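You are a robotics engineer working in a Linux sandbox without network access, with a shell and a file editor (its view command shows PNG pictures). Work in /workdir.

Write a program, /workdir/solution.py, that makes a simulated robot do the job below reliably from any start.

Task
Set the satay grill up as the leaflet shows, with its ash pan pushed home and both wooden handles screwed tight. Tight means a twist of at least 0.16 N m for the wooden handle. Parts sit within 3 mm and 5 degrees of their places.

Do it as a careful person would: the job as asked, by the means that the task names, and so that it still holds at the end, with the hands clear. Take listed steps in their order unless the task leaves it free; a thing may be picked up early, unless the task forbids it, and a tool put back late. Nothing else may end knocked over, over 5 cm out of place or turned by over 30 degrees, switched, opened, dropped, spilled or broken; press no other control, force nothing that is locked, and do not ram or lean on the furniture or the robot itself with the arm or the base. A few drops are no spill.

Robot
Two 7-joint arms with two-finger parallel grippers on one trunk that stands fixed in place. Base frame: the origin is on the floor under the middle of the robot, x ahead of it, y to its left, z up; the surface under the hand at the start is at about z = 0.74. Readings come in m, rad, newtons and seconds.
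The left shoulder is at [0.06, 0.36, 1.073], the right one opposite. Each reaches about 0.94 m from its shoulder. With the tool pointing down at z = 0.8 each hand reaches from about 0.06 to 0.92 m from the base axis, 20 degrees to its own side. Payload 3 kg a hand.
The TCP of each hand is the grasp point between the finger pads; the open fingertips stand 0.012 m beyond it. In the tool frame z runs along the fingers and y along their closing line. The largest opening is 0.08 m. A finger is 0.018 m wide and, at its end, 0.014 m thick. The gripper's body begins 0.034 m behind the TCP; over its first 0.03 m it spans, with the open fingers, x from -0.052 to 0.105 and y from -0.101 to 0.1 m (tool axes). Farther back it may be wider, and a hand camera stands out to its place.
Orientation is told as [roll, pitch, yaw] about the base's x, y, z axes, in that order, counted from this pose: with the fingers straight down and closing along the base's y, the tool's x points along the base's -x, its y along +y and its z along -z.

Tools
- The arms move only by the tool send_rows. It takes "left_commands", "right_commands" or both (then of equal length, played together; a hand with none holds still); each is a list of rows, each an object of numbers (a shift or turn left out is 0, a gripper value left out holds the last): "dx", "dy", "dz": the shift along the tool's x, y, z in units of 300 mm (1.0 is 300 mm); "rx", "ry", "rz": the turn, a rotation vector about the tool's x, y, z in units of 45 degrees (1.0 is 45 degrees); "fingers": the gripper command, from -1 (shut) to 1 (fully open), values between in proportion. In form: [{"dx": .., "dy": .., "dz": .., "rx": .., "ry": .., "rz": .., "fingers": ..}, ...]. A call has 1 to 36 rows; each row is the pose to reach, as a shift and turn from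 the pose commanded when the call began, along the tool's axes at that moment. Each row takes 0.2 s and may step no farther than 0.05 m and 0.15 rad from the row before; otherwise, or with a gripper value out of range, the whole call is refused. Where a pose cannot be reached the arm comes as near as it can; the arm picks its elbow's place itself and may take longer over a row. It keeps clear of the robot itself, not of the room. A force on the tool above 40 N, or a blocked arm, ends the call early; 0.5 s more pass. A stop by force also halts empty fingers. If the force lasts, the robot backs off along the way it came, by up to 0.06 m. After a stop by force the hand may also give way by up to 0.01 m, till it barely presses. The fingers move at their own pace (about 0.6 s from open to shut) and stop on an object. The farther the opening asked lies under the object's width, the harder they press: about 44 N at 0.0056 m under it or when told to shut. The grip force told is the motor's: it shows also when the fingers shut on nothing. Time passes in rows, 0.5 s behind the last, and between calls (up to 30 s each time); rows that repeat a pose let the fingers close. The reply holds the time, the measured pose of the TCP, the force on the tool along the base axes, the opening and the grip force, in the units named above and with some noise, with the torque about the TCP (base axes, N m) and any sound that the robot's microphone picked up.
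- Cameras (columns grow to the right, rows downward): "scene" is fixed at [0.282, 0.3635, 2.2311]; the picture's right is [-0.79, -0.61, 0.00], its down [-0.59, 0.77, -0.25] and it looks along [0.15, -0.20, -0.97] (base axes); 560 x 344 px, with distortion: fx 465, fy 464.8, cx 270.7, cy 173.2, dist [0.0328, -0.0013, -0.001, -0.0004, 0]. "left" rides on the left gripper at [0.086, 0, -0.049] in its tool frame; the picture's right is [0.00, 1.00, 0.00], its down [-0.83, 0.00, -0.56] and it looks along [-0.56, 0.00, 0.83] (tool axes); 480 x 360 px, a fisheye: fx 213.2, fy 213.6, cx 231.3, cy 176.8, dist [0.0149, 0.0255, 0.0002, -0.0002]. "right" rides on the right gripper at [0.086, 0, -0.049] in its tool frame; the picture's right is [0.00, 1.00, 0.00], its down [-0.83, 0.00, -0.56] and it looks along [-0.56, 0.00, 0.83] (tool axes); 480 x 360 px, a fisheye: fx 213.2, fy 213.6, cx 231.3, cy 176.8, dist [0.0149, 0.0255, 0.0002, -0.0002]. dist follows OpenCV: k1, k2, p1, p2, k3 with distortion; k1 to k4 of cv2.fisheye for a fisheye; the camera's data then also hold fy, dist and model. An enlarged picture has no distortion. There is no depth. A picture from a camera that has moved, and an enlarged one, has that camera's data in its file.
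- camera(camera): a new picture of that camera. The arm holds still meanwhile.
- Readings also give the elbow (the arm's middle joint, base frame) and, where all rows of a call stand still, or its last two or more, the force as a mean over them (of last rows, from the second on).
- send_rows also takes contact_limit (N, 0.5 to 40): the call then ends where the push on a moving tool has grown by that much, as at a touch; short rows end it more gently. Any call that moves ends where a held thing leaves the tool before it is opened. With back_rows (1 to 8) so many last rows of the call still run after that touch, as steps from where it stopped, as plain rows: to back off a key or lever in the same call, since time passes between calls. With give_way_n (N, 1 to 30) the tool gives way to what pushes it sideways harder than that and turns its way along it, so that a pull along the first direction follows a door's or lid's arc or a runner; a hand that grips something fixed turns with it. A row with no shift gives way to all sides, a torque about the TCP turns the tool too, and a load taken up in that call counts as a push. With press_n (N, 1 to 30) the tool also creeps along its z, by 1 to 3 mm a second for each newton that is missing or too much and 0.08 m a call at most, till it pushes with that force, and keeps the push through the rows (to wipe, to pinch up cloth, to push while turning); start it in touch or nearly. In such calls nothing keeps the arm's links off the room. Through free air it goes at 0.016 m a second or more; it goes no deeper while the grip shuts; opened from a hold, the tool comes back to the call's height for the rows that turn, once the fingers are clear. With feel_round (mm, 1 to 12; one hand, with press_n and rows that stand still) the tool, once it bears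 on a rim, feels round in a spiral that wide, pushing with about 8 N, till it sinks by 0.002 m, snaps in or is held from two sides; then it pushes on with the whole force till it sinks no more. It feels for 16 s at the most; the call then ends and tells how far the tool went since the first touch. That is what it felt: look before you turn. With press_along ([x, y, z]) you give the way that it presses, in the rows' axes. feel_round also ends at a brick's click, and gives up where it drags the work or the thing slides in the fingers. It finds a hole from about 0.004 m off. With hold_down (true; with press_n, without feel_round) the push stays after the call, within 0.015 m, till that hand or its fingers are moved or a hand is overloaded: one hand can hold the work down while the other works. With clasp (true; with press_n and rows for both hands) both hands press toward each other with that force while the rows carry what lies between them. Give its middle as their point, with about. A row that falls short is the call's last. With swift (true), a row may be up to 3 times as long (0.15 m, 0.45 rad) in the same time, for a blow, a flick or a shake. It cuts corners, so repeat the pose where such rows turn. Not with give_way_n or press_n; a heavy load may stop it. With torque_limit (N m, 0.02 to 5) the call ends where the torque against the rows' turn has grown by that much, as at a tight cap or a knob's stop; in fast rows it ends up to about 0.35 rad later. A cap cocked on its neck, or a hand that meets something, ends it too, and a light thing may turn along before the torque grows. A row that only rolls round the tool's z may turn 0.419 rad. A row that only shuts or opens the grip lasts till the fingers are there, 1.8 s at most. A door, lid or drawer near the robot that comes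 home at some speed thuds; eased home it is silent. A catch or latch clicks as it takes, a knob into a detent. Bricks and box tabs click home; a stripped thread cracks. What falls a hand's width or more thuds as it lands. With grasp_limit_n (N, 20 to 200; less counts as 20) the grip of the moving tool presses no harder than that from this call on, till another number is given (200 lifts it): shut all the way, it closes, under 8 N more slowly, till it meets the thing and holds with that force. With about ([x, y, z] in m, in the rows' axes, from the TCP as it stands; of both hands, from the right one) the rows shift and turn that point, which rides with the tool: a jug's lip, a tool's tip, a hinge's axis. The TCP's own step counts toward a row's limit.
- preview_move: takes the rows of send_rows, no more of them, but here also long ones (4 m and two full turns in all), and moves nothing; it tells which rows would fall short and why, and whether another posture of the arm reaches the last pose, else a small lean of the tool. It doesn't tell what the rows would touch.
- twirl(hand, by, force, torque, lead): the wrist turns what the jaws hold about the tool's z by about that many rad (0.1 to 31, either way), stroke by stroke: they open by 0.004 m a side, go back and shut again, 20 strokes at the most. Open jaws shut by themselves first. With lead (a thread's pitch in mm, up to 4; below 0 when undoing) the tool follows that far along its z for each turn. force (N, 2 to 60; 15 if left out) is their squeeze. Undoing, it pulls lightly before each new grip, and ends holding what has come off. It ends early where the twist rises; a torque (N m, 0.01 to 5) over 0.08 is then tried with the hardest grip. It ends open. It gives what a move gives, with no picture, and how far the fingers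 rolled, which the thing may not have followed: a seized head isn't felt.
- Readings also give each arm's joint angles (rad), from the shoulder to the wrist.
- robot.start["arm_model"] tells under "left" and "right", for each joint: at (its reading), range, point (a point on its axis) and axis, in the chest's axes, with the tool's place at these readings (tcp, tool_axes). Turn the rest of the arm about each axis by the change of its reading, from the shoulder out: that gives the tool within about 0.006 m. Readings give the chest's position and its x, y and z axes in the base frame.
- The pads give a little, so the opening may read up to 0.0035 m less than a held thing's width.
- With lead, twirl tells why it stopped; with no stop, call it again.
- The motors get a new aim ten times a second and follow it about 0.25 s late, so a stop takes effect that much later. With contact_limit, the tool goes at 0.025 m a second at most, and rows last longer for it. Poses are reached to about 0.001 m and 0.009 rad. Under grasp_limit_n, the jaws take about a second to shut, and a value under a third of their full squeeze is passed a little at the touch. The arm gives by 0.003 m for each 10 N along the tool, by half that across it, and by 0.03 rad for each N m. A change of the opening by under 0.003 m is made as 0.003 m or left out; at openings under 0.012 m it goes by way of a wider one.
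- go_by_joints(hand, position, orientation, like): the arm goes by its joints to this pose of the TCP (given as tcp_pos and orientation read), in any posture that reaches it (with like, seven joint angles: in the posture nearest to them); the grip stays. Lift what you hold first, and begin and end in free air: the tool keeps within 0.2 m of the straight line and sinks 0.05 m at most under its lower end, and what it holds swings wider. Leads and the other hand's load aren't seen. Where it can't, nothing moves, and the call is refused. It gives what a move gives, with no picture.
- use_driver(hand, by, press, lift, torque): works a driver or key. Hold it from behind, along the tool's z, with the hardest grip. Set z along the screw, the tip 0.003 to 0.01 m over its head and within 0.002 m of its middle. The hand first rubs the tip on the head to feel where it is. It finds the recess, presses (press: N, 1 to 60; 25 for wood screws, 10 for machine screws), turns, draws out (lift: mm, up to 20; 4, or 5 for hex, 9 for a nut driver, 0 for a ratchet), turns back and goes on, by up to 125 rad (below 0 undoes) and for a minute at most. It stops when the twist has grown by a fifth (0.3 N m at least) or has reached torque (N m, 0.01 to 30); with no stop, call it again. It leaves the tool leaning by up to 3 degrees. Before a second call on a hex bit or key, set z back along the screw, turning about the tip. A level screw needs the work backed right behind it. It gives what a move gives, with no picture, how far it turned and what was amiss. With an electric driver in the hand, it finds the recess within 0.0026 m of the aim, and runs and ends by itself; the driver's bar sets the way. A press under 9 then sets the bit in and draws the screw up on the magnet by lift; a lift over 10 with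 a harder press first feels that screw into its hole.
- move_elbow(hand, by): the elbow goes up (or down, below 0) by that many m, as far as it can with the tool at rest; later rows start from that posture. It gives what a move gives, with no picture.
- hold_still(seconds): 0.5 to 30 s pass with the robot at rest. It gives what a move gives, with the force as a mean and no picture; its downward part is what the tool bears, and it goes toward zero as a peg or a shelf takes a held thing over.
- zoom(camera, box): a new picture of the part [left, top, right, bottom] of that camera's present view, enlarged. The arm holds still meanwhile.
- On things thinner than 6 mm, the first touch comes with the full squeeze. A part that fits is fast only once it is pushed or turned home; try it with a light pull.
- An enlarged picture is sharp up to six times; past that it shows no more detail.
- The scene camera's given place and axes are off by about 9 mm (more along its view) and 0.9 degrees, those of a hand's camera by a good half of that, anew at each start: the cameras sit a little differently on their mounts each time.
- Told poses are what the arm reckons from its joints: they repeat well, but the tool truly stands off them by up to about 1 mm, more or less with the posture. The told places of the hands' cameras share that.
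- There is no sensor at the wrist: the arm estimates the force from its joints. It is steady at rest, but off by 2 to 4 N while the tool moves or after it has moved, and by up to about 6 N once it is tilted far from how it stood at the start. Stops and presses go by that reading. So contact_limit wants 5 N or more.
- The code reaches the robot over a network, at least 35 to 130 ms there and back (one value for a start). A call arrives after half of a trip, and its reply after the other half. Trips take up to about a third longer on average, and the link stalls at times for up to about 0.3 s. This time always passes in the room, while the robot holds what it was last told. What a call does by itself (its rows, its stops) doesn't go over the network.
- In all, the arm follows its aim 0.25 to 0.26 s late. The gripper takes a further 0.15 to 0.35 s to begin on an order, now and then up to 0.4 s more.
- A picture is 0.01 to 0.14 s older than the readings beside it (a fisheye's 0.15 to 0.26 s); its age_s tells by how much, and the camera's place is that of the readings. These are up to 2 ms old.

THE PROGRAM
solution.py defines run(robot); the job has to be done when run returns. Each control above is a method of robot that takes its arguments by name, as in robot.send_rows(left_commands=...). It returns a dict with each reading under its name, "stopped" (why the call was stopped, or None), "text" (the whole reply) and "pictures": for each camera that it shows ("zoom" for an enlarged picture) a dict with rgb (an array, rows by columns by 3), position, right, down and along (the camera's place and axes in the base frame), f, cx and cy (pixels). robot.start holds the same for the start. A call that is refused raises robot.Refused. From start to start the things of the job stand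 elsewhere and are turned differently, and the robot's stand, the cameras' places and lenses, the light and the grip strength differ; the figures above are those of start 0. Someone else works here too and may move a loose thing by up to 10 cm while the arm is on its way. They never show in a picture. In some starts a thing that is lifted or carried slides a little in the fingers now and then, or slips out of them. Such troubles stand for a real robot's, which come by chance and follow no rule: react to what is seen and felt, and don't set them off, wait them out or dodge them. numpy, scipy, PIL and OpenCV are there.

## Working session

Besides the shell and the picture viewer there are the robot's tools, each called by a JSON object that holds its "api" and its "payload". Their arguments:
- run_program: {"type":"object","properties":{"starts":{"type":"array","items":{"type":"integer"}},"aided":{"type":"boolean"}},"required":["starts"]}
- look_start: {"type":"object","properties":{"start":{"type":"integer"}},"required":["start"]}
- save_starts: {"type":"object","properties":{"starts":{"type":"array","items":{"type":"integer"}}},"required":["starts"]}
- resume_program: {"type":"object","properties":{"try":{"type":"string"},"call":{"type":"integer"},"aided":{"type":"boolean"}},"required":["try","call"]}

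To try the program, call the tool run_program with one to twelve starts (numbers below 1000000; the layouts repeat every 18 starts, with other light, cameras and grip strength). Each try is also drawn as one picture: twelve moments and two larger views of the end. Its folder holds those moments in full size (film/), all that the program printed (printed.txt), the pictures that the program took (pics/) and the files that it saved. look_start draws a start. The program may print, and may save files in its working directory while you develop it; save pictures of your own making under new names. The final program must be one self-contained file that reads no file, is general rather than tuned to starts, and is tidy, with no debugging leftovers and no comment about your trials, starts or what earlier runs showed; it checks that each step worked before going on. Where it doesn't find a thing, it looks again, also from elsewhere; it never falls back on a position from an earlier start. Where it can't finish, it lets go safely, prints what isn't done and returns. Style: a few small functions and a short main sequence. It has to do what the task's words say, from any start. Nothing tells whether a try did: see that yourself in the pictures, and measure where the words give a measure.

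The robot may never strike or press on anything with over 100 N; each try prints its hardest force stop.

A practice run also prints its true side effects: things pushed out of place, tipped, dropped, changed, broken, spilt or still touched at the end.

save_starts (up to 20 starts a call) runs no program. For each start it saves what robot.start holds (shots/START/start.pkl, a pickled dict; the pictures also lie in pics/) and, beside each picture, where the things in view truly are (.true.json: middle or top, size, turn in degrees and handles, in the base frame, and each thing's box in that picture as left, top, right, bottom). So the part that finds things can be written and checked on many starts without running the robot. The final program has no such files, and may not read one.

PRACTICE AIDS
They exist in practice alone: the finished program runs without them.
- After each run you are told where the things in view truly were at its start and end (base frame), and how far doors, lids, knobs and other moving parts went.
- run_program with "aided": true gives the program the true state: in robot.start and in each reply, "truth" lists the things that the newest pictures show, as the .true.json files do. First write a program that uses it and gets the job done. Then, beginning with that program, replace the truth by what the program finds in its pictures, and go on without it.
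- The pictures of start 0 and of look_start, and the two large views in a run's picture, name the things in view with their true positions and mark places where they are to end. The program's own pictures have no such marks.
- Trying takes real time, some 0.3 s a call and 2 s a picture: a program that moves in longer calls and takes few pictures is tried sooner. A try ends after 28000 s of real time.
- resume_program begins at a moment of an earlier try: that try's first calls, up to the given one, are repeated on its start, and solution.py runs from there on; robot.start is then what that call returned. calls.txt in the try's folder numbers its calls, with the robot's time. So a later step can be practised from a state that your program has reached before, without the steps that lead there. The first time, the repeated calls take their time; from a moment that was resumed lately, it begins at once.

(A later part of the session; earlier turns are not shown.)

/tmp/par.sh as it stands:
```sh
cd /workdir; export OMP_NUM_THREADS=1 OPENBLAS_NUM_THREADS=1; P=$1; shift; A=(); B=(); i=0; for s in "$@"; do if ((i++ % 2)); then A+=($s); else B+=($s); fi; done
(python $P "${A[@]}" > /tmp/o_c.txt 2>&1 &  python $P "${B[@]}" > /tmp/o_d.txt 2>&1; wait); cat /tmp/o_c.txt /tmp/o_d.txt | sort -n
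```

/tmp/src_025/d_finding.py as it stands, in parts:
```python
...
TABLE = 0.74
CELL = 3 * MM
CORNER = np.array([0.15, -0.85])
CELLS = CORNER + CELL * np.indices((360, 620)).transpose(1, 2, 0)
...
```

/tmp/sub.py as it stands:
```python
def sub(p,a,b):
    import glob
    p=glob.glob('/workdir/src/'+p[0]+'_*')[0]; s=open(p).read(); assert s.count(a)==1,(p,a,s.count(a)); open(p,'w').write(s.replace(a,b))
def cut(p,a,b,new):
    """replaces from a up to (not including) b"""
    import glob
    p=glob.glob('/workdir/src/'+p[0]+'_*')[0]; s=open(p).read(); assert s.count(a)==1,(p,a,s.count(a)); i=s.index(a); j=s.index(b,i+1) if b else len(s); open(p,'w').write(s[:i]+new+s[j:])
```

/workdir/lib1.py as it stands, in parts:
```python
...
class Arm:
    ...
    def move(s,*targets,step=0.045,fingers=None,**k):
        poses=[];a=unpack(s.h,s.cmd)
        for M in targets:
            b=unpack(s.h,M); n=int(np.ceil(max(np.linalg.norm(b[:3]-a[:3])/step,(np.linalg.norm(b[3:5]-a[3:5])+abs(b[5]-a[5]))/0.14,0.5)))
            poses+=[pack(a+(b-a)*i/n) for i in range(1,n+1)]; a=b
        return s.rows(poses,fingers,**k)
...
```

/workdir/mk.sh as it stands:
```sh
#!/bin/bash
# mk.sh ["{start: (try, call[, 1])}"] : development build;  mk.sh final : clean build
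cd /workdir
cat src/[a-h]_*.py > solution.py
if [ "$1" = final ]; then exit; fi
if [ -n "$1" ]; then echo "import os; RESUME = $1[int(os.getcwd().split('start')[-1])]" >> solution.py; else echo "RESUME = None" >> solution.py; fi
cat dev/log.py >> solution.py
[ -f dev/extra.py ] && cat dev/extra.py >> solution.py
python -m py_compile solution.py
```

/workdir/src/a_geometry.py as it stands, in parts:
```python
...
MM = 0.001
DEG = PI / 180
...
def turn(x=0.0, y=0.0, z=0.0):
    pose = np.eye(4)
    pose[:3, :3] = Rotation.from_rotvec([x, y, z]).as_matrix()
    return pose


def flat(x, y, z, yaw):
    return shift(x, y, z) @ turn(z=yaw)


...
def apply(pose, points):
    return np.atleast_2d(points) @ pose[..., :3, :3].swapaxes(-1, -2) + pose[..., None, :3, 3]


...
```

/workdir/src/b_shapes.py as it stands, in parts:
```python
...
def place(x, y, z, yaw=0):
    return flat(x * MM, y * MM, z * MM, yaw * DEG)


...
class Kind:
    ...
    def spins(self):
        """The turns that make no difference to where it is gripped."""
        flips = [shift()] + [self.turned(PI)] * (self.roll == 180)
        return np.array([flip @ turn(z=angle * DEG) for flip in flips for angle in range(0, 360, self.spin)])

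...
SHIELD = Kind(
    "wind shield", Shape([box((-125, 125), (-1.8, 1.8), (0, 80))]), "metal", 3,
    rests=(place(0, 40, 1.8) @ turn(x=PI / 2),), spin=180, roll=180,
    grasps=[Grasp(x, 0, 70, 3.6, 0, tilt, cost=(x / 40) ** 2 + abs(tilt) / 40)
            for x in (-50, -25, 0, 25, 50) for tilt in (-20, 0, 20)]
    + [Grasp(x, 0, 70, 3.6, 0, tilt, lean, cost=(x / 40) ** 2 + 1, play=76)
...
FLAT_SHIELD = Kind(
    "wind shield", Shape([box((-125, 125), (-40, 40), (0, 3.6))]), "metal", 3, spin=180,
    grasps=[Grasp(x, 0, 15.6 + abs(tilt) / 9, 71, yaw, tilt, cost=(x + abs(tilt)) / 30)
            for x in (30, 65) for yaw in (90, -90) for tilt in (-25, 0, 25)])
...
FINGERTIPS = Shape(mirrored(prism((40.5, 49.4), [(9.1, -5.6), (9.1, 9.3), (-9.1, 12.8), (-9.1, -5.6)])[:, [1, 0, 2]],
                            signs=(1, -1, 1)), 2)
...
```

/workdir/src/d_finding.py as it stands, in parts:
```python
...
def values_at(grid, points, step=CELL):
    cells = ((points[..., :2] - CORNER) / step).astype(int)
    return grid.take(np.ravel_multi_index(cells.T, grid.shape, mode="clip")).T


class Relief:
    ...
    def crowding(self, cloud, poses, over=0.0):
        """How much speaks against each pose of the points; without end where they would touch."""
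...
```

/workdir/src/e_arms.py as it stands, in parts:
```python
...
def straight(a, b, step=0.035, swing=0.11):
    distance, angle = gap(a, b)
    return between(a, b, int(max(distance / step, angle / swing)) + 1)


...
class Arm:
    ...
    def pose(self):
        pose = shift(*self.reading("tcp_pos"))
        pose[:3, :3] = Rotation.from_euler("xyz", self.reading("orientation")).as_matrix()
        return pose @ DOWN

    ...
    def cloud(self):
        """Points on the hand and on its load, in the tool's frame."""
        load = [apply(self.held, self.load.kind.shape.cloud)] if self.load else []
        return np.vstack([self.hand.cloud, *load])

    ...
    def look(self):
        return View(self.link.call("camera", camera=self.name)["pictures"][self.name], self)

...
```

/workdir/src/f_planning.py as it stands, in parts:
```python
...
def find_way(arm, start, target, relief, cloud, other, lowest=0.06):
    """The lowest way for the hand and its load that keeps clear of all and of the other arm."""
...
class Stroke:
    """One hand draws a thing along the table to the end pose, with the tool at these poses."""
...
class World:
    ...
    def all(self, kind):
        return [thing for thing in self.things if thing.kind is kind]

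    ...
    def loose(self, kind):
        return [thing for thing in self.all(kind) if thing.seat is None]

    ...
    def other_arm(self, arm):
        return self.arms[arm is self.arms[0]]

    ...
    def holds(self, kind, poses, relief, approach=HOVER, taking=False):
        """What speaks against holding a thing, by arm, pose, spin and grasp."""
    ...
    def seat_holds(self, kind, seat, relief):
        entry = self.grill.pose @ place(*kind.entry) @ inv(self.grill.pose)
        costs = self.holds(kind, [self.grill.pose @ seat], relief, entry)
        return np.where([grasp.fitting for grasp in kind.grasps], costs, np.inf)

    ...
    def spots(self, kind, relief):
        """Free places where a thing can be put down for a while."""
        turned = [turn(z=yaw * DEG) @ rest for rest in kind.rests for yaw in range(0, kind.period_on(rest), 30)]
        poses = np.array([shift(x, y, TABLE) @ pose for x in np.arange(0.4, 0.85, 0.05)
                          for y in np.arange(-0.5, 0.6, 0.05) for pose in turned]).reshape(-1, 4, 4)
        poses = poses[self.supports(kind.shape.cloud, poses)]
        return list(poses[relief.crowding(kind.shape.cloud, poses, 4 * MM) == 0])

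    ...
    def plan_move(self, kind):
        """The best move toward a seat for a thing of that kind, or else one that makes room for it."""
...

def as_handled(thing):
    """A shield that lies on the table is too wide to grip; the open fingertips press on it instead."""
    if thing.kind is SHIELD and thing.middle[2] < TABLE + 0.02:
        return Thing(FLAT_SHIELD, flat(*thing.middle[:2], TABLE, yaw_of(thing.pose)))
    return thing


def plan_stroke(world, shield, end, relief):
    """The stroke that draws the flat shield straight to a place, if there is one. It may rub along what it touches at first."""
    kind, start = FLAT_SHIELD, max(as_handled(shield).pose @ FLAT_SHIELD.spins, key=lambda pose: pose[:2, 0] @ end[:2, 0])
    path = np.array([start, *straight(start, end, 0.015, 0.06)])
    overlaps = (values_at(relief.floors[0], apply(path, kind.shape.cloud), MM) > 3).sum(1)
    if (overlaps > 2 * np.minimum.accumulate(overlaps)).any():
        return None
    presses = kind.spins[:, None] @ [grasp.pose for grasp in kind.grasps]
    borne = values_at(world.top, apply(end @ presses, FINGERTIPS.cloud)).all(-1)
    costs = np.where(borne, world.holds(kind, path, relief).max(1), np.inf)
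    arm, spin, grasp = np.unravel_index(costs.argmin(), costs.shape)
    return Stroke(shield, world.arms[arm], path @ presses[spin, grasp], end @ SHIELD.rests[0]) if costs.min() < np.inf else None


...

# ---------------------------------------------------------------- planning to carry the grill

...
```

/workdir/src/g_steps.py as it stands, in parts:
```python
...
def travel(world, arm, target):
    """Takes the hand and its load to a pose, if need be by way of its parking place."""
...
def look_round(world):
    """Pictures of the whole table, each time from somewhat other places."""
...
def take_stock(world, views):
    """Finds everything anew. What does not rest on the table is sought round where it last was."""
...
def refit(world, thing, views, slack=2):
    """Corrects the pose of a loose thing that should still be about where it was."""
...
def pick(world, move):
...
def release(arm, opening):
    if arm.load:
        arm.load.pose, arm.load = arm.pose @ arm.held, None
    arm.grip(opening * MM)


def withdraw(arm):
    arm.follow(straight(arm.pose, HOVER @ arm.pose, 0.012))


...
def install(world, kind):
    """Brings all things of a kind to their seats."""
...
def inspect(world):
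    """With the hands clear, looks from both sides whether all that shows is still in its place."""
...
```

View /workdir/pics/u7.png

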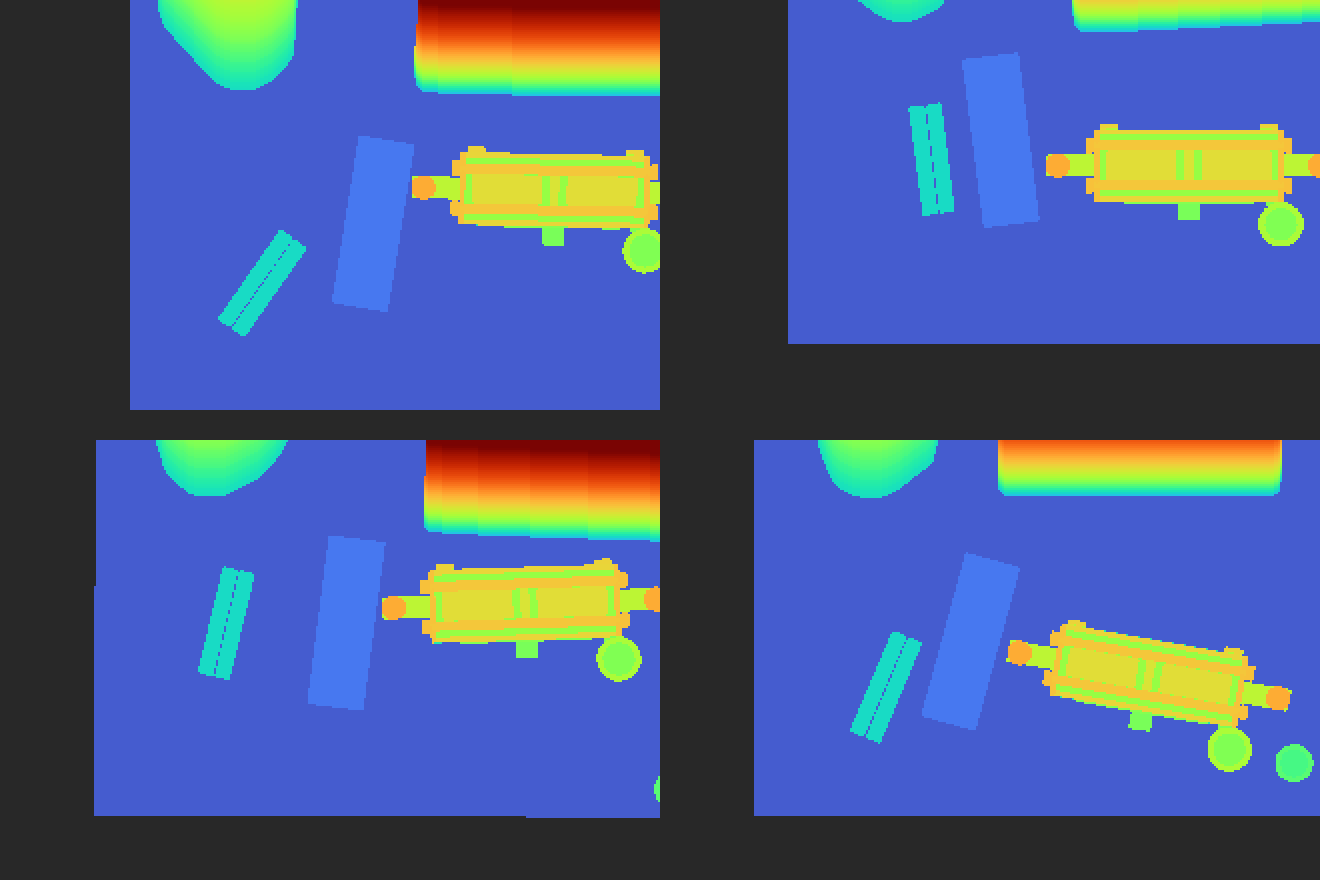

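```bash
cd /workdir && cat > /tmp/e6.py <<'EOF'
exec(open('/tmp/sub.py').read())
cut('f','def plan_stroke(world, shield, end, relief):','# ---------------------------------------------------------------- planning to carry','''def press_costs(world, poses, relief):
    """What speaks against pressing on the flat shield, where the table bears it: by arm, pose, spin and grasp."""
    tools = poses[:, None, None] @ PRESSES
    borne = values_at(world.top, apply(tools, FINGERTIPS.sketch[::10])).all(-1)
    return np.where(borne, world.holds(FLAT_SHIELD, poses, relief), np.inf)


def plan_stroke(world, shield, end, relief):
    """The stroke that draws the flat shield straight to a place, if there is one. It may rub along what it touches at first."""
    start = max(as_handled(shield).pose @ FLAT_SHIELD.spins, key=lambda pose: pose[:2, 0] @ end[:2, 0])
    path = np.array([start, *straight(start, end, 0.015, 0.06)])
    overlaps = (values_at(relief.floors[0], apply(path, FLAT_SHIELD.shape.cloud), MM) > 3).sum(1)
    if (overlaps > 2 * np.minimum.accumulate(overlaps)).any():
        return None
    costs = press_costs(world, path, relief).max(1)
    arm, spin, grasp = np.unravel_index(costs.argmin(), costs.shape)
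    return Stroke(shield, world.arms[arm], path @ PRESSES[spin, grasp], end @ SHIELD.rests[0]) if costs.min() < np.inf else None


def plan_slide(world, shield):
    """The next stroke on the flat shield's way to jut out over the table's front edge, where a finger gets under it."""
    relief, edge = world.relief(shield), CELLS[world.top.argmax(0), range(CELLS.shape[1])][world.top.any(0)]
    poses = np.array([flat(x + inward, y, TABLE, yaw * DEG) for inward in np.arange(0.028, 0.45, 0.04)
                      for x, y in edge[25:-25:13] for yaw in range(0, 180, 15)])
    poses = poses[relief.crowding(FLAT_SHIELD.shape.cloud[::5], poses, 4 * MM) <= 1]
    poses = np.array([as_handled(shield).pose, *poses[press_costs(world, poses, relief).min((0, 2, 3)) < np.inf]])
    seat = world.seat_holds(SHIELD, SHIELD.seats[0], relief).min((1, 2), keepdims=True)
    finish = np.r_[np.inf, (world.holds(SHIELD, poses[1:] @ SHIELD.rests[0], relief, taking=True) + seat).min((0, 2, 3))]
    marks = np.c_[poses[:, :2, 3], 0.12 * poses[:, :1, 0] * poses[:, :2, 0]]
    steps = cdist(marks, marks)
    steps *= steps < np.c_[[0.12] + [0.06] * (len(poses) - 1)]
    for _ in range(40):
        costs, previous = dijkstra(steps, indices=0, return_predecessors=True)
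        stop = np.argmin(10 * costs + finish)
        while stop:
            if stroke := plan_stroke(world, shield, poses[stop], relief):
                return stroke
            steps[0, stop], stop = 0, previous[stop]
    return None


''')
sub('f','''def as_handled(thing):''','''PRESSES = FLAT_SHIELD.spins[:, None] @ [grasp.pose for grasp in FLAT_SHIELD.grasps]


def as_handled(thing):''')
EOF
python /tmp/e6.py; timeout 575 bash /tmp/par.sh /tmp/u7.py 1 5 15 $(seq 18 41) || cat /tmp/o_c.txt /tmp/o_d.txt
```

```text
1 OK edge .38 (.65 .33 171) slideL(.40 .37 165) shL23 19s
5 OK edge .47 (.78 .38 7) slideL(.58 .37 15) slideL(.54 .37 15) slideL(.50 .41 30) shL0 40s
15 OK edge .42 (.71 .37 173) slideL(.69 .38 165) slideL(.45 .42 165) shL23 32s
18 OK edge .43 (.63 .42 179) slideL(.53 .43 15) slideL(.45 .43 15) shL24 32s
19 OK edge .38 (.65 .36 164) slideL(.40 .37 165) shL23 20s
20 OK edge .47 (.78 .41 0) slideL(.50 .43 30) shL0 18s
21 OK edge .38 (.71 .36 -168) slideL(.41 .34 15) shL24 19s
22 OK edge .42 (.65 .42 -156) slideL(.45 .52 30) shL0 18s
23 OK edge .47 (.64 .37 -3) slideL(.58 .37 15) slideL(.54 .37 15) slideL(.50 .41 30) shL0 37s
24 OK edge .38 (.58 .33 14) slideL(.41 .34 15) shL24 20s
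25 OK edge .43 (.62 .47 9) slideL(.49 .47 0) slideL(.45 .47 165) shL23 29s
26 OK edge .43 (.60 .48 -158) slideL(.45 .52 30) shL0 21s
27 OK edge .32 (.48 .27 -180) slideL(.35 .26 165) shL23 19s
28 OK edge .53 (.72 .31 -9) slideL(.63 .30 0) slideL(.55 .30 165) shL23 22s
29 OK edge .47 (.66 .39 -157) slideL(.50 .43 30) shL0 15s
30 OK edge .38 (.59 .47 152) slideL(.41 .48 150) shL28 19s
31 OK edge .43 (.68 .39 171) slideL(.45 .39 165) shL23 17s
32 OK edge .38 (.72 .37 169) slideL(.41 .37 165) shL23 17s
33 OK edge .42 (.72 .44 174) slideL(.45 .46 165) shL23 20s
34 OK edge .38 (.60 .59 30) slideL(.41 .57 45) shL22 17s
35 OK edge .32 (.46 .54 167) slideL(.35 .53 15) shL24 17s
36 OK edge .43 (.63 .42 -156) slideL(.57 .43 15) slideL(.45 .43 15) shL24 29s
37 OK edge .38 (.51 .28 -172) slideL(.40 .26 15) shL24 17s
38 OK edge .47 (.73 .42 25) slideL(.50 .43 30) shL0 17s
39 OK edge .38 (.71 .36 176) slideL(.41 .38 165) shL23 20s
40 OK edge .42 (.64 .50 175) slideL(.45 .52 30) shL0 21s
41 OK edge .47 (.78 .38 23) slideL(.58 .37 15) slideL(.54 .37 15) slideL(.50 .41 30) shL0 37s
```

```bash
cd /workdir && cat > dev/extra.py <<'EOF'

_let_go = let_go
def let_go(world):
    _let_go(world); _state['n'] = _state.get('n', 0) + 1
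    if _state['n'] >= 3: raise RuntimeError('enough')
def set_up(world):
    take_stock(world, look_round(world))
    if not _state.get('dropped'):
        sh = world.loose(SHIELD)[0]; move = world.plan_move(SHIELD); arm = move.arm; pick(world, move); _state['dropped'] = True
        R = world.relief(sh); edge = CORNER[0] + CELL * np.flatnonzero(world.top.any(1))[0]
        for spot in sorted(world.spots(FLAT_SHIELD, R), key=lambda s: norm(s[:2, 3] - (edge + 0.15, 0.6)) - 0.05 * abs(s[0, 0])):
            for a, b in product(FLAT_SHIELD.spins, SHIELD.spins[:2]):
                tool = spot @ a @ place(0, 45, 8) @ turn(x=25 * DEG) @ b @ inv(arm.held)
                if find_way(arm, arm.pose, tool, R, arm.cloud, world.other_arm(arm).balls):
                    travel(world, arm, tool); release(arm, 80); withdraw(arm)
                    sh.pose = spot @ SHIELD.rests[0]; refit(world, sh, [arm.look()], 12); break
            else: continue
            break
    install(world, SHIELD); inspect(world)
EOF
./mk.sh
```

```text
(no output)
```

{"api": "run_program", "payload": {"starts": [48,53,38,44], "aided": true}}

```text
start 48: the program ran to its end; ended at 282 s after 115 calls; force stops 0; side effects: none; picture: runs/028_start48/film.png
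truly, at the start (base frame, m): satay grill middle [0.676, 0.174, 0.798], turned -91.0 degrees; ash pan middle [0.478, 0.159, 0.752], turned -83.0 degrees; fire grate middle [0.601, 0.468, 0.757], turned -1.0 degrees; charcoal log middle [0.429, 0.36, 0.757], turned 21.0 degrees; skewer bar middle [0.743, -0.095, 0.749], turned 3.0 degrees; charcoal log middle [0.526, 0.347, 0.757], turned -88.0 degrees; skewer bar middle [0.561, -0.166, 0.749], turned -1.0 degrees; wind shield middle [0.527, 0.583, 0.788], turned -20.0 degrees; basting pot middle [0.47, -0.035, 0.764], turned -68.0 degrees; basting pot lid middle [0.595, -0.26, 0.755], turned 175.0 degrees; wooden handle middle [0.674, -0.23, 0.756], turned 106.0 degrees; wooden handle middle [0.497, -0.311, 0.756], turned -33.0 degrees; slotted block middle [0.527, 0.583, 0.753], turned -110.0 degrees
truly, at the end (base frame, m): satay grill middle [0.676, 0.174, 0.798], turned -91.0 degrees; ash pan middle [0.478, 0.159, 0.752], turned -83.0 degrees; fire grate middle [0.601, 0.468, 0.757], turned -1.0 degrees; charcoal log middle [0.429, 0.36, 0.757], turned 21.0 degrees; skewer bar middle [0.743, -0.095, 0.749], turned 3.0 degrees; charcoal log middle [0.526, 0.347, 0.757], turned -88.0 degrees; skewer bar middle [0.561, -0.166, 0.749], turned -1.0 degrees; wind shield middle [0.761, 0.173, 0.856], turned -91.0 degrees; basting pot middle [0.47, -0.035, 0.764], turned -68.0 degrees; basting pot lid middle [0.595, -0.26, 0.755], turned 175.0 degrees; wooden handle middle [0.674, -0.23, 0.756], turned 106.0 degrees; wooden handle middle [0.497, -0.311, 0.756], turned -33.0 degrees; slotted block middle [0.528, 0.586, 0.753], turned -109.0 degrees
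the fingers missed the wind shield

start 53: the program ran to its end; ended at 416 s after 143 calls; force stops 0; side effects: none; picture: runs/028_start53/film.png
truly, at the start (base frame, m): satay grill middle [0.586, 0.2, 0.798], turned -90.0 degrees; ash pan middle [0.419, 0.165, 0.752], turned -89.0 degrees; fire grate middle [0.509, 0.521, 0.757], turned 2.0 degrees; charcoal log middle [0.408, 0.369, 0.757], turned 87.0 degrees; skewer bar middle [0.558, -0.074, 0.749], turned -5.0 degrees; charcoal log middle [0.471, 0.401, 0.757], turned -88.0 degrees; skewer bar middle [0.363, -0.271, 0.749], turned 88.0 degrees; wind shield middle [0.48, 0.641, 0.788], turned -9.0 degrees; basting pot middle [0.711, -0.161, 0.764], turned 126.0 degrees; basting pot lid middle [0.575, -0.315, 0.755], turned -94.0 degrees; wooden handle middle [0.519, -0.16, 0.756], turned -42.0 degrees; wooden handle middle [0.715, 0.172, 0.756], turned 25.0 degrees; satay tray middle [0.87, -0.25, 0.751], turned -93.0 degrees; grill leaflet middle [0.893, 0.208, 0.873], turned -87.0 degrees
truly, at the end (base frame, m): satay grill middle [0.586, 0.2, 0.798], turned -90.0 degrees; ash pan middle [0.419, 0.165, 0.752], turned -89.0 degrees; fire grate middle [0.509, 0.521, 0.757], turned 2.0 degrees; charcoal log middle [0.408, 0.369, 0.757], turned 87.0 degrees; skewer bar middle [0.558, -0.074, 0.749], turned -5.0 degrees; charcoal log middle [0.471, 0.401, 0.757], turned -88.0 degrees; skewer bar middle [0.363, -0.271, 0.749], turned 88.0 degrees; wind shield middle [0.358, 0.76, 0.742], turned -140.0 degrees; basting pot middle [0.711, -0.161, 0.764], turned 126.0 degrees; basting pot lid middle [0.575, -0.315, 0.755], turned -94.0 degrees; wooden handle middle [0.519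, -0.16, 0.756], turned -42.0 degrees; wooden handle middle [0.715, 0.172, 0.756], turned 25.0 degrees; slotted block middle [0.48, 0.64, 0.753], turned -99.0 degrees
the wind shield is no longer where it was
the left hand has no clear way
the left hand has no clear way
line 1925, in let_go
    if _state['n'] >= 3: raise RuntimeError('enough')
                         ^^^^^^^^^^^^^^^^^^^^^^^^^^^^
RuntimeError: enough

start 38: the program ran to its end; ended at 384 s after 139 calls; force stops 0; side effects: none; picture: runs/028_start38/film.png
truly, at the start (base frame, m): satay grill middle [0.793, 0.162, 0.798], turned -97.0 degrees; ash pan middle [0.547, 0.136, 0.752], turned 97.0 degrees; fire grate middle [0.668, 0.46, 0.757], turned 0.0 degrees; charcoal log middle [0.542, 0.318, 0.757], turned -108.0 degrees; skewer bar middle [0.743, -0.106, 0.749], turned -4.0 degrees; charcoal log middle [0.618, 0.339, 0.757], turned -91.0 degrees; skewer bar middle [0.734, -0.178, 0.749], turned -1.0 degrees; wind shield middle [0.702, 0.575, 0.788], turned 12.0 degrees; basting pot middle [0.557, -0.014, 0.764], turned 179.0 degrees; basting pot lid middle [0.646, -0.231, 0.755], turned -1.0 degrees; wooden handle middle [0.519, -0.216, 0.756], turned 30.0 degrees; wooden handle middle [0.7, -0.34, 0.756], turned -104.0 degrees
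truly, at the end (base frame, m): satay grill middle [0.793, 0.162, 0.798], turned -97.0 degrees; ash pan middle [0.547, 0.136, 0.752], turned 97.0 degrees; fire grate middle [0.701, 0.299, 0.757], turned -90.0 degrees; charcoal log middle [0.542, 0.318, 0.757], turned -108.0 degrees; skewer bar middle [0.743, -0.106, 0.749], turned -4.0 degrees; charcoal log middle [0.618, 0.339, 0.757], turned -91.0 degrees; skewer bar middle [0.734, -0.178, 0.749], turned -1.0 degrees; wind shield middle [0.702, 0.575, 0.788], turned 12.0 degrees; basting pot middle [0.557, -0.014, 0.764], turned 179.0 degrees; basting pot lid middle [0.646, -0.231, 0.755], turned -1.0 degrees; wooden handle middle [0.519, -0.216, 0.756], turned 30.0 degrees; wooden handle middle [0.7, -0.34, 0.756], turned -104.0 degrees; slotted block middle [0.702, 0.575, 0.753], turned -78.0 degrees
the fire grate is no longer where it was
no way was found to fit the wind shield
no way was found to fit the wind shield
line 1925, in let_go
    if _state['n'] >= 3: raise RuntimeError('enough')
                         ^^^^^^^^^^^^^^^^^^^^^^^^^^^^
RuntimeError: enough

start 44: the program ran to its end; ended at 271 s after 108 calls; force stops 0; side effects: none; picture: runs/028_start44/film.png
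truly, at the start (base frame, m): satay grill middle [0.73, 0.164, 0.798], turned 87.0 degrees; ash pan middle [0.507, 0.142, 0.752], turned -92.0 degrees; fire grate middle [0.634, 0.467, 0.757], turned 0.0 degrees; charcoal log middle [0.48, 0.313, 0.757], turned 120.0 degrees; skewer bar middle [0.642, -0.113, 0.749], turned 2.0 degrees; charcoal log middle [0.567, 0.341, 0.757], turned -95.0 degrees; skewer bar middle [0.77, -0.306, 0.749], turned 106.0 degrees; wind shield middle [0.715, 0.605, 0.788], turned -17.0 degrees; basting pot middle [0.562, -0.013, 0.764], turned 14.0 degrees; basting pot lid middle [0.496, -0.244, 0.755], turned -1.0 degrees; wooden handle middle [0.669, -0.202, 0.756], turned 149.0 degrees; wooden handle middle [0.582, -0.214, 0.756], turned 38.0 degrees
truly, at the end (base frame, m): satay grill middle [0.73, 0.164, 0.798], turned 87.0 degrees; ash pan middle [0.507, 0.142, 0.752], turned -92.0 degrees; fire grate middle [0.634, 0.467, 0.757], turned 0.0 degrees; charcoal log middle [0.48, 0.313, 0.757], turned 120.0 degrees; skewer bar middle [0.642, -0.113, 0.749], turned 2.0 degrees; charcoal log middle [0.567, 0.341, 0.757], turned -95.0 degrees; skewer bar middle [0.77, -0.306, 0.749], turned 106.0 degrees; wind shield middle [0.645, 0.168, 0.856], turned -93.0 degrees; basting pot middle [0.562, -0.013, 0.764], turned 14.0 degrees; basting pot lid middle [0.496, -0.244, 0.755], turned -1.0 degrees; wooden handle middle [0.669, -0.202, 0.756], turned 149.0 degrees; wooden handle middle [0.582, -0.214, 0.756], turned 38.0 degrees; slotted block middle [0.715, 0.604, 0.753], turned -106.0 degrees
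the fingers missed the wind shield
```

```bash
cd /workdir; for s in 48 44 53 38; do echo == $s; grep -v "move_elbow\|fit wide\|fit side\|fit own" runs/028_start$s/log.txt | cut -c1-210 | tail -n +4 | grep '^\[' | grep -v "Traceback\|TAKE_STOCK\|INSTALL\|in install"; done
```

```text
== 48
[28 70s]   found grill grate pan log log pot lid handle handle bar bar block shield [[4.1, 5.4, 4.7, -0.5, -0.2, 0.0], [-1.4, -2.3, 8.6, 0.3, 0.5, 0.1]] cpu 45
[28 70s] PICK wind shield left grasp [7] from [0.526, 0.583, 0.748] to [0.761, 0.174, 0.816] seat dq [[-0.1, 0.1], [0.0, 0.0]]
[31 105s]    fit refit wind shield q 0.74 chg [0.1, -0.0, 0.0, 0.0, 0.0, 0.1] err [-0.5, 0.2, -0.0] tilt 0/0.0 yaw -20.0/-19.7
[35 109s]    fit refit wind shield q 0.77 chg [0.3, 0.3, 0.0, 0.0, 0.0, -0.2] err [-0.3, 0.5, -0.0] tilt 0/0.0 yaw -20.0/-19.9
[39 115s]    fit refit_load wind shield q 0.79 chg [-0.0, 0.2, 0.1, 0.0, -0.0, 0.0] err [-0.1, 0.5, -0.6] tilt 0/0.1 yaw -20.0/-19.8
[39 115s] PICK wind shield left grasp [7] from [0.528, 0.583, 0.776] to [0.761, 0.174, 0.816] seat dq [[-0.2, 0.2], [0.0, 0.0]]
[42 119s]    fit refit wind shield q 0.64 chg [0.2, 0.7, -0.0, 0.0, -0.0, -0.2] err [2.5, 1.8, 27.9] tilt 3/0.5 yaw -20.0/-19.9
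[44 121s]    fit refit wind shield q 0.57 chg [0.1, 0.2, 0.0, 0.0, -0.0, -0.3] err [2.6, 2.0, 27.9] tilt 3/0.5 yaw -20.0/-20.1
[46 125s] TROUBLE in pick the fingers missed the wind shield
[46 125s] LET_GO
[50 130s] LOOK_ROUND
[69 176s]    go_by_joints {'before': [-2.496, 0.229, 1.862, 2.236, 0.138, 1.047, -1.84], 'after': [-0.724, -0.056, 0.045, 2.218, 0.379, 1.105, -2.018]}  UNTWIST [([-1.4, 0.9, -1.3], 0.0799)]
[87 218s]    go_by_joints {'before': [-2.644, 0.33, 2.11, 2.358, 0.082, 0.993, -1.7], 'after': [-0.56, -0.162, -0.016, 2.346, 0.4, 1.051, -1.941]}  UNTWIST [([-0.1, 1.8, -2.0], 0.0799)]
[88 218s]   found grill grate pan log log pot lid handle handle bar bar block shield [[4.1, 5.4, 4.7, -0.5, -0.2, 0.0], [-1.4, -2.3, 8.6, 0.3, 0.5, 0.1]] cpu 42
[88 218s] PICK wind shield left grasp [6] from [0.525, 0.579, 0.748] to [0.761, 0.174, 0.816] seat dq [[-0.0, 0.0], [0.0, -0.0]]
[91 252s]    fit refit wind shield q 0.59 chg [-0.0, -0.0, 0.0, 0.0, 0.0, -0.4] err [-0.0, -2.6, -0.0] tilt 3/0.0 yaw -20.0/-20.1
[93 254s]    fit refit wind shield q 0.52 chg [2.4, 6.6, 0.0, 0.0, 0.0, 0.6] err [2.3, 4.1, -0.0] tilt 3/0.0 yaw -20.0/-19.5
[97 260s]    fit refit_load wind shield q 0.78 chg [-0.1, 0.1, -0.1, 0.2, 0.0, 0.0] err [0.8, -0.2, -0.3] tilt 0/0.0 yaw -19.0/-19.3
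[97 260s] FIT_IN
[100 265s]    fit refit_load wind shield q 0.85 chg [1.3, 0.1, -0.7, -0.1, -0.1, 0.0] err [0.4, 1.5, 0.2] tilt 0/0.5 yaw -91.0/-90.7
[103 266s]    fit refit_load wind shield q 0.83 chg [0.8, 0.1, -0.2, -0.1, -0.1, 0.1] err [0.9, 1.7, 0.6] tilt 0/0.2 yaw -90.0/-90.2
[104 268s] PUSH_HOME left
[107 271s]    fit refit_load wind shield q 0.87 chg [-0.2, -0.3, -0.0, 0.0, -0.2, -0.2] err [0.2, 1.8, 0.0] tilt 0/0.4 yaw -90.0/-90.4
[111 275s]    fit check_seated wind shield q 0.86 chg [0.3, 0.2, -0.3, -0.4, -0.0, -0.0] err [-0.2, 0.8, -0.2] tilt 0/0.4 yaw -91.0/-90.4
[111 275s] INSPECT
[115 282s]    fit refit_load wind shield q 0.89 chg [0.0, 0.3, -0.2, 0.0, 0.0, 0.0] err [-0.1, 1.1, -0.0] tilt 0/0.1 yaw -91.0/-90.4
[115 282s] END 02:08:52 cpu 94
== 44
[28 70s]   found grill grate pan log log pot lid handle handle bar bar block shield [[2.0, 1.2, 5.3, 0.1, 0.3, 0.0], [-1.0, 5.6, -11.3, 0.0, 0.5, -0.3]] cpu 45
[28 70s] PICK wind shield left grasp [7] from [0.714, 0.605, 0.748] to [0.645, 0.169, 0.816] seat dq [[-0.0, 0.1], [0.1, -0.1]]
[31 106s]    fit refit wind shield q 0.99 chg [0.0, -0.1, 0.0, 0.0, 0.0, 0.0] err [-0.7, 0.3, 0.0] tilt 0/0.0 yaw -17.0/-16.5
[35 110s]    fit refit wind shield q 0.91 chg [0.1, -0.1, 0.0, 0.0, 0.0, 0.1] err [-0.7, 0.2, 0.0] tilt 0/0.0 yaw -17.0/-16.4
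[39 115s]    fit refit_load wind shield q 1.00 chg [-0.0, 0.1, -0.5, 0.0, 0.3, 0.0] err [-0.6, -0.0, 0.8] tilt 0/0.7 yaw -16.0/-16.0
[39 115s] PICK wind shield left grasp [7] from [0.713, 0.605, 0.779] to [0.645, 0.169, 0.816] seat dq [[-0.0, 0.0], [0.1, -0.1]]
[42 120s]    fit refit wind shield q 0.73 chg [-0.3, -0.3, 0.0, -0.0, 0.0, 0.2] err [1.1, -0.3, 30.8] tilt 0/0.7 yaw -16.0/-15.8
[44 122s]    fit refit wind shield q 0.63 chg [0.1, 0.2, 0.0, -0.0, -0.0, 0.1] err [1.1, -0.1, 30.8] tilt 0/0.7 yaw -16.0/-15.7
[46 125s] TROUBLE in pick the fingers missed the wind shield
[46 125s] LET_GO
[50 130s] LOOK_ROUND
[69 176s]    go_by_joints {'before': [-2.635, 0.161, 1.988, 2.232, 0.225, 1.059, -1.906], 'after': [-0.675, -0.058, -0.005, 2.218, 0.379, 1.103, -2.019]}  UNTWIST [([0.6, 0.5, -0.2], 0.08)]
[84 210s]   found grill grate pan log log pot lid handle handle bar bar block shield [[2.0, 1.2, 5.3, 0.1, 0.3, 0.0], [-1.0, 5.6, -11.3, 0.0, 0.5, -0.3]] cpu 43
[84 210s] PICK wind shield left grasp [6] from [0.711, 0.606, 0.748] to [0.645, 0.169, 0.816] seat dq [[0.0, -0.0], [1.2, -1.1]]
[87 244s]    fit refit wind shield q 0.99 chg [-0.0, -0.4, 0.0, 0.0, 0.0, -0.1] err [-0.8, 0.2, -0.0] tilt 0/0.0 yaw -16.0/-15.9
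[89 246s]    fit refit wind shield q 0.92 chg [0.0, 0.1, -0.0, 0.0, 0.0, -0.1] err [-0.8, 0.4, -0.0] tilt 0/0.0 yaw -16.0/-16.0
[93 251s]    fit refit_load wind shield q 0.92 chg [0.4, 0.2, 0.7, 0.0, 0.1, 0.0] err [-0.8, 0.6, -0.8] tilt 0/0.2 yaw -16.0/-15.6
[93 251s] FIT_IN
[96 256s]    fit refit_load wind shield q 0.81 chg [1.8, -0.6, 0.7, -0.1, -0.3, 0.3] err [-0.4, 2.8, -1.5] tilt 0/0.3 yaw -93.0/-93.0
[97 258s] PUSH_HOME left
[100 261s]    fit refit_load wind shield q 0.87 chg [-0.2, 0.4, -1.2, -0.2, 0.2, -0.1] err [-0.5, 2.9, -0.5] tilt 0/0.2 yaw -93.0/-92.7
[104 264s]    fit check_seated wind shield q 0.95 chg [-1.4, 0.8, -1.5, 0.4, -0.3, -0.1] err [1.0, 3.5, -1.5] tilt 0/0.7 yaw -93.0/-92.8
[104 264s] INSPECT
[108 271s]    fit refit_load wind shield q 0.96 chg [0.0, 0.0, -0.2, 0.5, -0.0, 0.1] err [0.1, 2.1, -0.2] tilt 0/0.6 yaw -93.0/-92.7
[108 271s] END 02:08:06 cpu 94
== 53
[29 73s]   found grill grate pan log log pot lid handle handle bar bar block shield [[-2.0, 7.0, -2.2, -0.2, 0.1, 0.3], [0.4, 1.4, -11.6, -0.1, -0.1, -0.1]] cpu 44
[29 73s] PICK wind shield left grasp [7] from [0.48, 0.64, 0.748] to [0.669, 0.2, 0.816] seat dq [[0.0, -0.0], [0.4, -0.4]]
[32 108s]    fit refit wind shield q 0.96 chg [-0.1, -0.1, 0.0, 0.0, 0.0, 0.2] err [-0.6, -1.3, 0.0] tilt 0/0.0 yaw -9.0/-9.0
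[34 110s]    fit refit wind shield q 0.86 chg [0.0, 0.0, 0.0, 0.0, 0.0, -0.3] err [-0.5, -1.3, 0.0] tilt 0/0.0 yaw -9.0/-9.3
[38 116s]    fit refit_load wind shield q 0.91 chg [-0.0, -0.4, -0.2, -0.0, 0.2, -0.0] err [-0.6, -1.2, 0.4] tilt 0/0.3 yaw -9.0/-9.4
[42 125s]    fit refit wind shield q 0.81 chg [-15.0, -0.1, 0.0, 0.0, 0.0, 1.1] err [1.0, -0.1, -0.2] tilt 90/90.0 yaw 91.0/91.1
[42 125s] SLIDE
[45 132s]    fit refit wind shield q 0.87 chg [-1.4, -0.6, 0.0, 0.0, -0.0, -0.0] err [-0.4, -0.7, -0.2] tilt 90/90.0 yaw 91.0/91.1
[49 143s]    fit refit wind shield q 0.11 chg [16.0, 17.6, 0.0, 0.0, 0.0, 3.0] err [24.0, 36.6, -0.2] tilt 90/90.0 yaw 129.0/153.0
[49 143s] TROUBLE in slide the wind shield is no longer where it was
[49 143s] LET_GO
[53 149s] LOOK_ROUND
[82 222s]   found grill grate pan log log pot lid handle handle bar bar shield block [[-2.0, 7.0, -2.2, -0.2, 0.1, 0.3], [0.4, 1.4, -11.6, -0.1, -0.1, -0.1]] cpu 42
[82 222s] SLIDE
[85 258s]    fit refit wind shield q 0.77 chg [0.5, -0.5, 0.0, 0.0, 0.0, -0.2] err [-0.4, -0.6, -0.2] tilt 90/90.0 yaw 129.0/128.9
[89 266s]    fit refit wind shield q 0.79 chg [1.7, -2.5, 0.0, 0.0, 0.0, -1.6] err [-0.3, -0.5, -0.2] tilt 90/90.0 yaw 149.0/148.4
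[89 266s] SLIDE
[92 271s]    fit refit wind shield q 0.81 chg [0.2, -0.1, 0.0, 0.0, 0.0, -0.1] err [-0.1, -0.6, -0.2] tilt 90/90.0 yaw 149.0/148.3
[96 281s]    fit refit wind shield q 0.90 chg [5.3, -6.2, 0.0, -0.0, -0.0, -5.6] err [0.3, -0.2, -0.2] tilt 90/90.0 yaw -171.0/9.4
[96 281s] SLIDE
[101 293s]    fit refit wind shield q 0.80 chg [-0.5, 0.6, 0.0, 0.0, -0.0, -0.0] err [-0.2, 0.4, -0.2] tilt 90/90.0 yaw -171.0/9.4
[105 303s]    fit refit wind shield q 0.82 chg [3.2, 1.5, 0.0, -0.0, -0.0, -5.0] err [0.2, -0.5, -0.2] tilt 90/90.0 yaw -140.0/40.0
[105 303s] PICK wind shield left grasp [16] from [0.384, 0.729, 0.742] to [0.669, 0.2, 0.816] seat dq [[0.6, -0.5], [0.8, -0.7]]
[106 304s] TROUBLE in pick the left hand has no clear way
[106 304s] LET_GO
[110 309s] LOOK_ROUND
[138 382s]   anywhere wind shield at [0.357, 0.76, 0.743] in grill [-560.0, -256.0, 3.0] err [-1.0, -0.4, 1.1] tilt 90/89.1 yaw -140.0/40.3
[138 382s]   found grill grate pan log log pot lid handle handle bar bar block shield [[-2.0, 7.0, -2.2, -0.2, 0.1, 0.3], [0.4, 1.4, -11.6, -0.1, -0.1, -0.1]] cpu 68
[138 382s] PICK wind shield left grasp [16] from [0.383, 0.729, 0.744] to [0.669, 0.2, 0.816] seat dq [[0.0, 0.0], [-0.1, 0.1]]
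[139 412s] TROUBLE in pick the left hand has no clear way
[139 412s] LET_GO
[143 416s] END 02:15:31 cpu 164
== 38
[28 70s]   found grill grate pan log log pot lid handle handle bar bar block shield [[-2.2, -6.1, 7.4, 0.6, 0.8, 0.5], [3.6, -4.3, 4.8, -0.2, 0.4, -0.6]] cpu 45
[28 70s] PICK fire grate left grasp [0] from [0.668, 0.46, 0.74] to [0.7, 0.3, 0.74] spot dq [[0.0, -0.0], [0.1, -0.1]]
[31 109s]    fit refit fire grate q 0.81 chg [-0.1, -0.6, 0.0, 0.0, 0.0, 0.1] err [-0.4, -0.2, -0.4] tilt 0/0.0 yaw 0.0/0.2
[35 113s]    fit refit fire grate q 0.66 chg [0.4, 0.1, 0.0, 0.0, 0.0, -0.0] err [-0.0, -0.2, -0.4] tilt 0/0.0 yaw 0.0/0.2
[39 118s]    fit refit_load fire grate q 0.76 chg [0.1, 0.2, 0.2, 0.1, 0.0, -0.1] err [-0.9, 0.1, -0.8] tilt 0/0.1 yaw 0.0/0.3
[39 118s] PICK fire grate left grasp [0] from [0.668, 0.46, 0.77] to [0.7, 0.3, 0.74] spot dq [[-0.0, 0.0], [0.1, -0.1]]
[42 122s]    fit refit fire grate q 0.33 chg [-1.1, -8.2, 0.0, -0.0, -0.0, 0.1] err [-2.0, -8.1, 29.2] tilt 0/0.1 yaw 0.0/0.4
[46 126s]    fit refit fire grate q 0.14 chg [2.5, -4.6, 0.0, 0.0, 0.0, -0.0] err [0.5, -12.7, 29.2] tilt 0/0.1 yaw 0.0/0.3
[46 126s] TROUBLE in pick the fire grate is no longer where it was
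[46 126s] LET_GO
[48 128s]    fit refit_load fire grate q 0.18 chg [-2.4, 0.2, -2.2, -0.0, 0.5, 0.1] err [-1.6, 2.3, 31.7] tilt 0/0.5 yaw 0.0/0.3
[53 138s] LOOK_ROUND
[83 212s]   found grill grate pan log log pot lid handle handle bar bar block shield [[-2.2, -6.1, 7.4, 0.6, 0.8, 0.5], [3.6, -4.3, 4.8, -0.2, 0.4, -0.6]] cpu 41
[83 212s] PICK fire grate left grasp [0] from [0.668, 0.461, 0.74] to [0.7, 0.3, 0.74] spot dq [[0.6, -0.5], [0.5, -0.4]]
[86 250s]    fit refit fire grate q 0.79 chg [0.1, -0.9, 0.0, 0.0, 0.0, 0.1] err [-1.2, -0.3, -0.4] tilt 0/0.0 yaw 0.0/0.3
[89 253s]    fit refit fire grate q 0.69 chg [0.2, 0.5, 0.0, 0.0, 0.0, 0.0] err [-0.9, 0.2, -0.4] tilt 0/0.0 yaw 0.0/0.3
[93 259s]    fit refit_load fire grate q 0.81 chg [0.1, 0.1, 0.8, -0.1, -0.0, -0.0] err [-0.5, -0.2, -0.5] tilt 0/0.1 yaw 0.0/0.3
[93 259s] PUT_ASIDE
[95 265s]    fit refit_load fire grate q 0.78 chg [0.1, -0.1, -0.6, -0.0, -0.0, -0.1] err [-1.2, 0.6, -0.9] tilt 0/0.2 yaw -90.0/-89.7
[101 273s] LET_GO
[105 279s] LOOK_ROUND
[135 350s]   found grill grate pan log log pot lid handle handle bar bar block shield [[-2.2, -6.1, 7.4, 0.6, 0.8, 0.5], [3.6, -4.3, 4.8, -0.2, 0.4, -0.6]] cpu 49
[135 350s] LET_GO
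[139 384s] END 02:13:29 cpu 142
```

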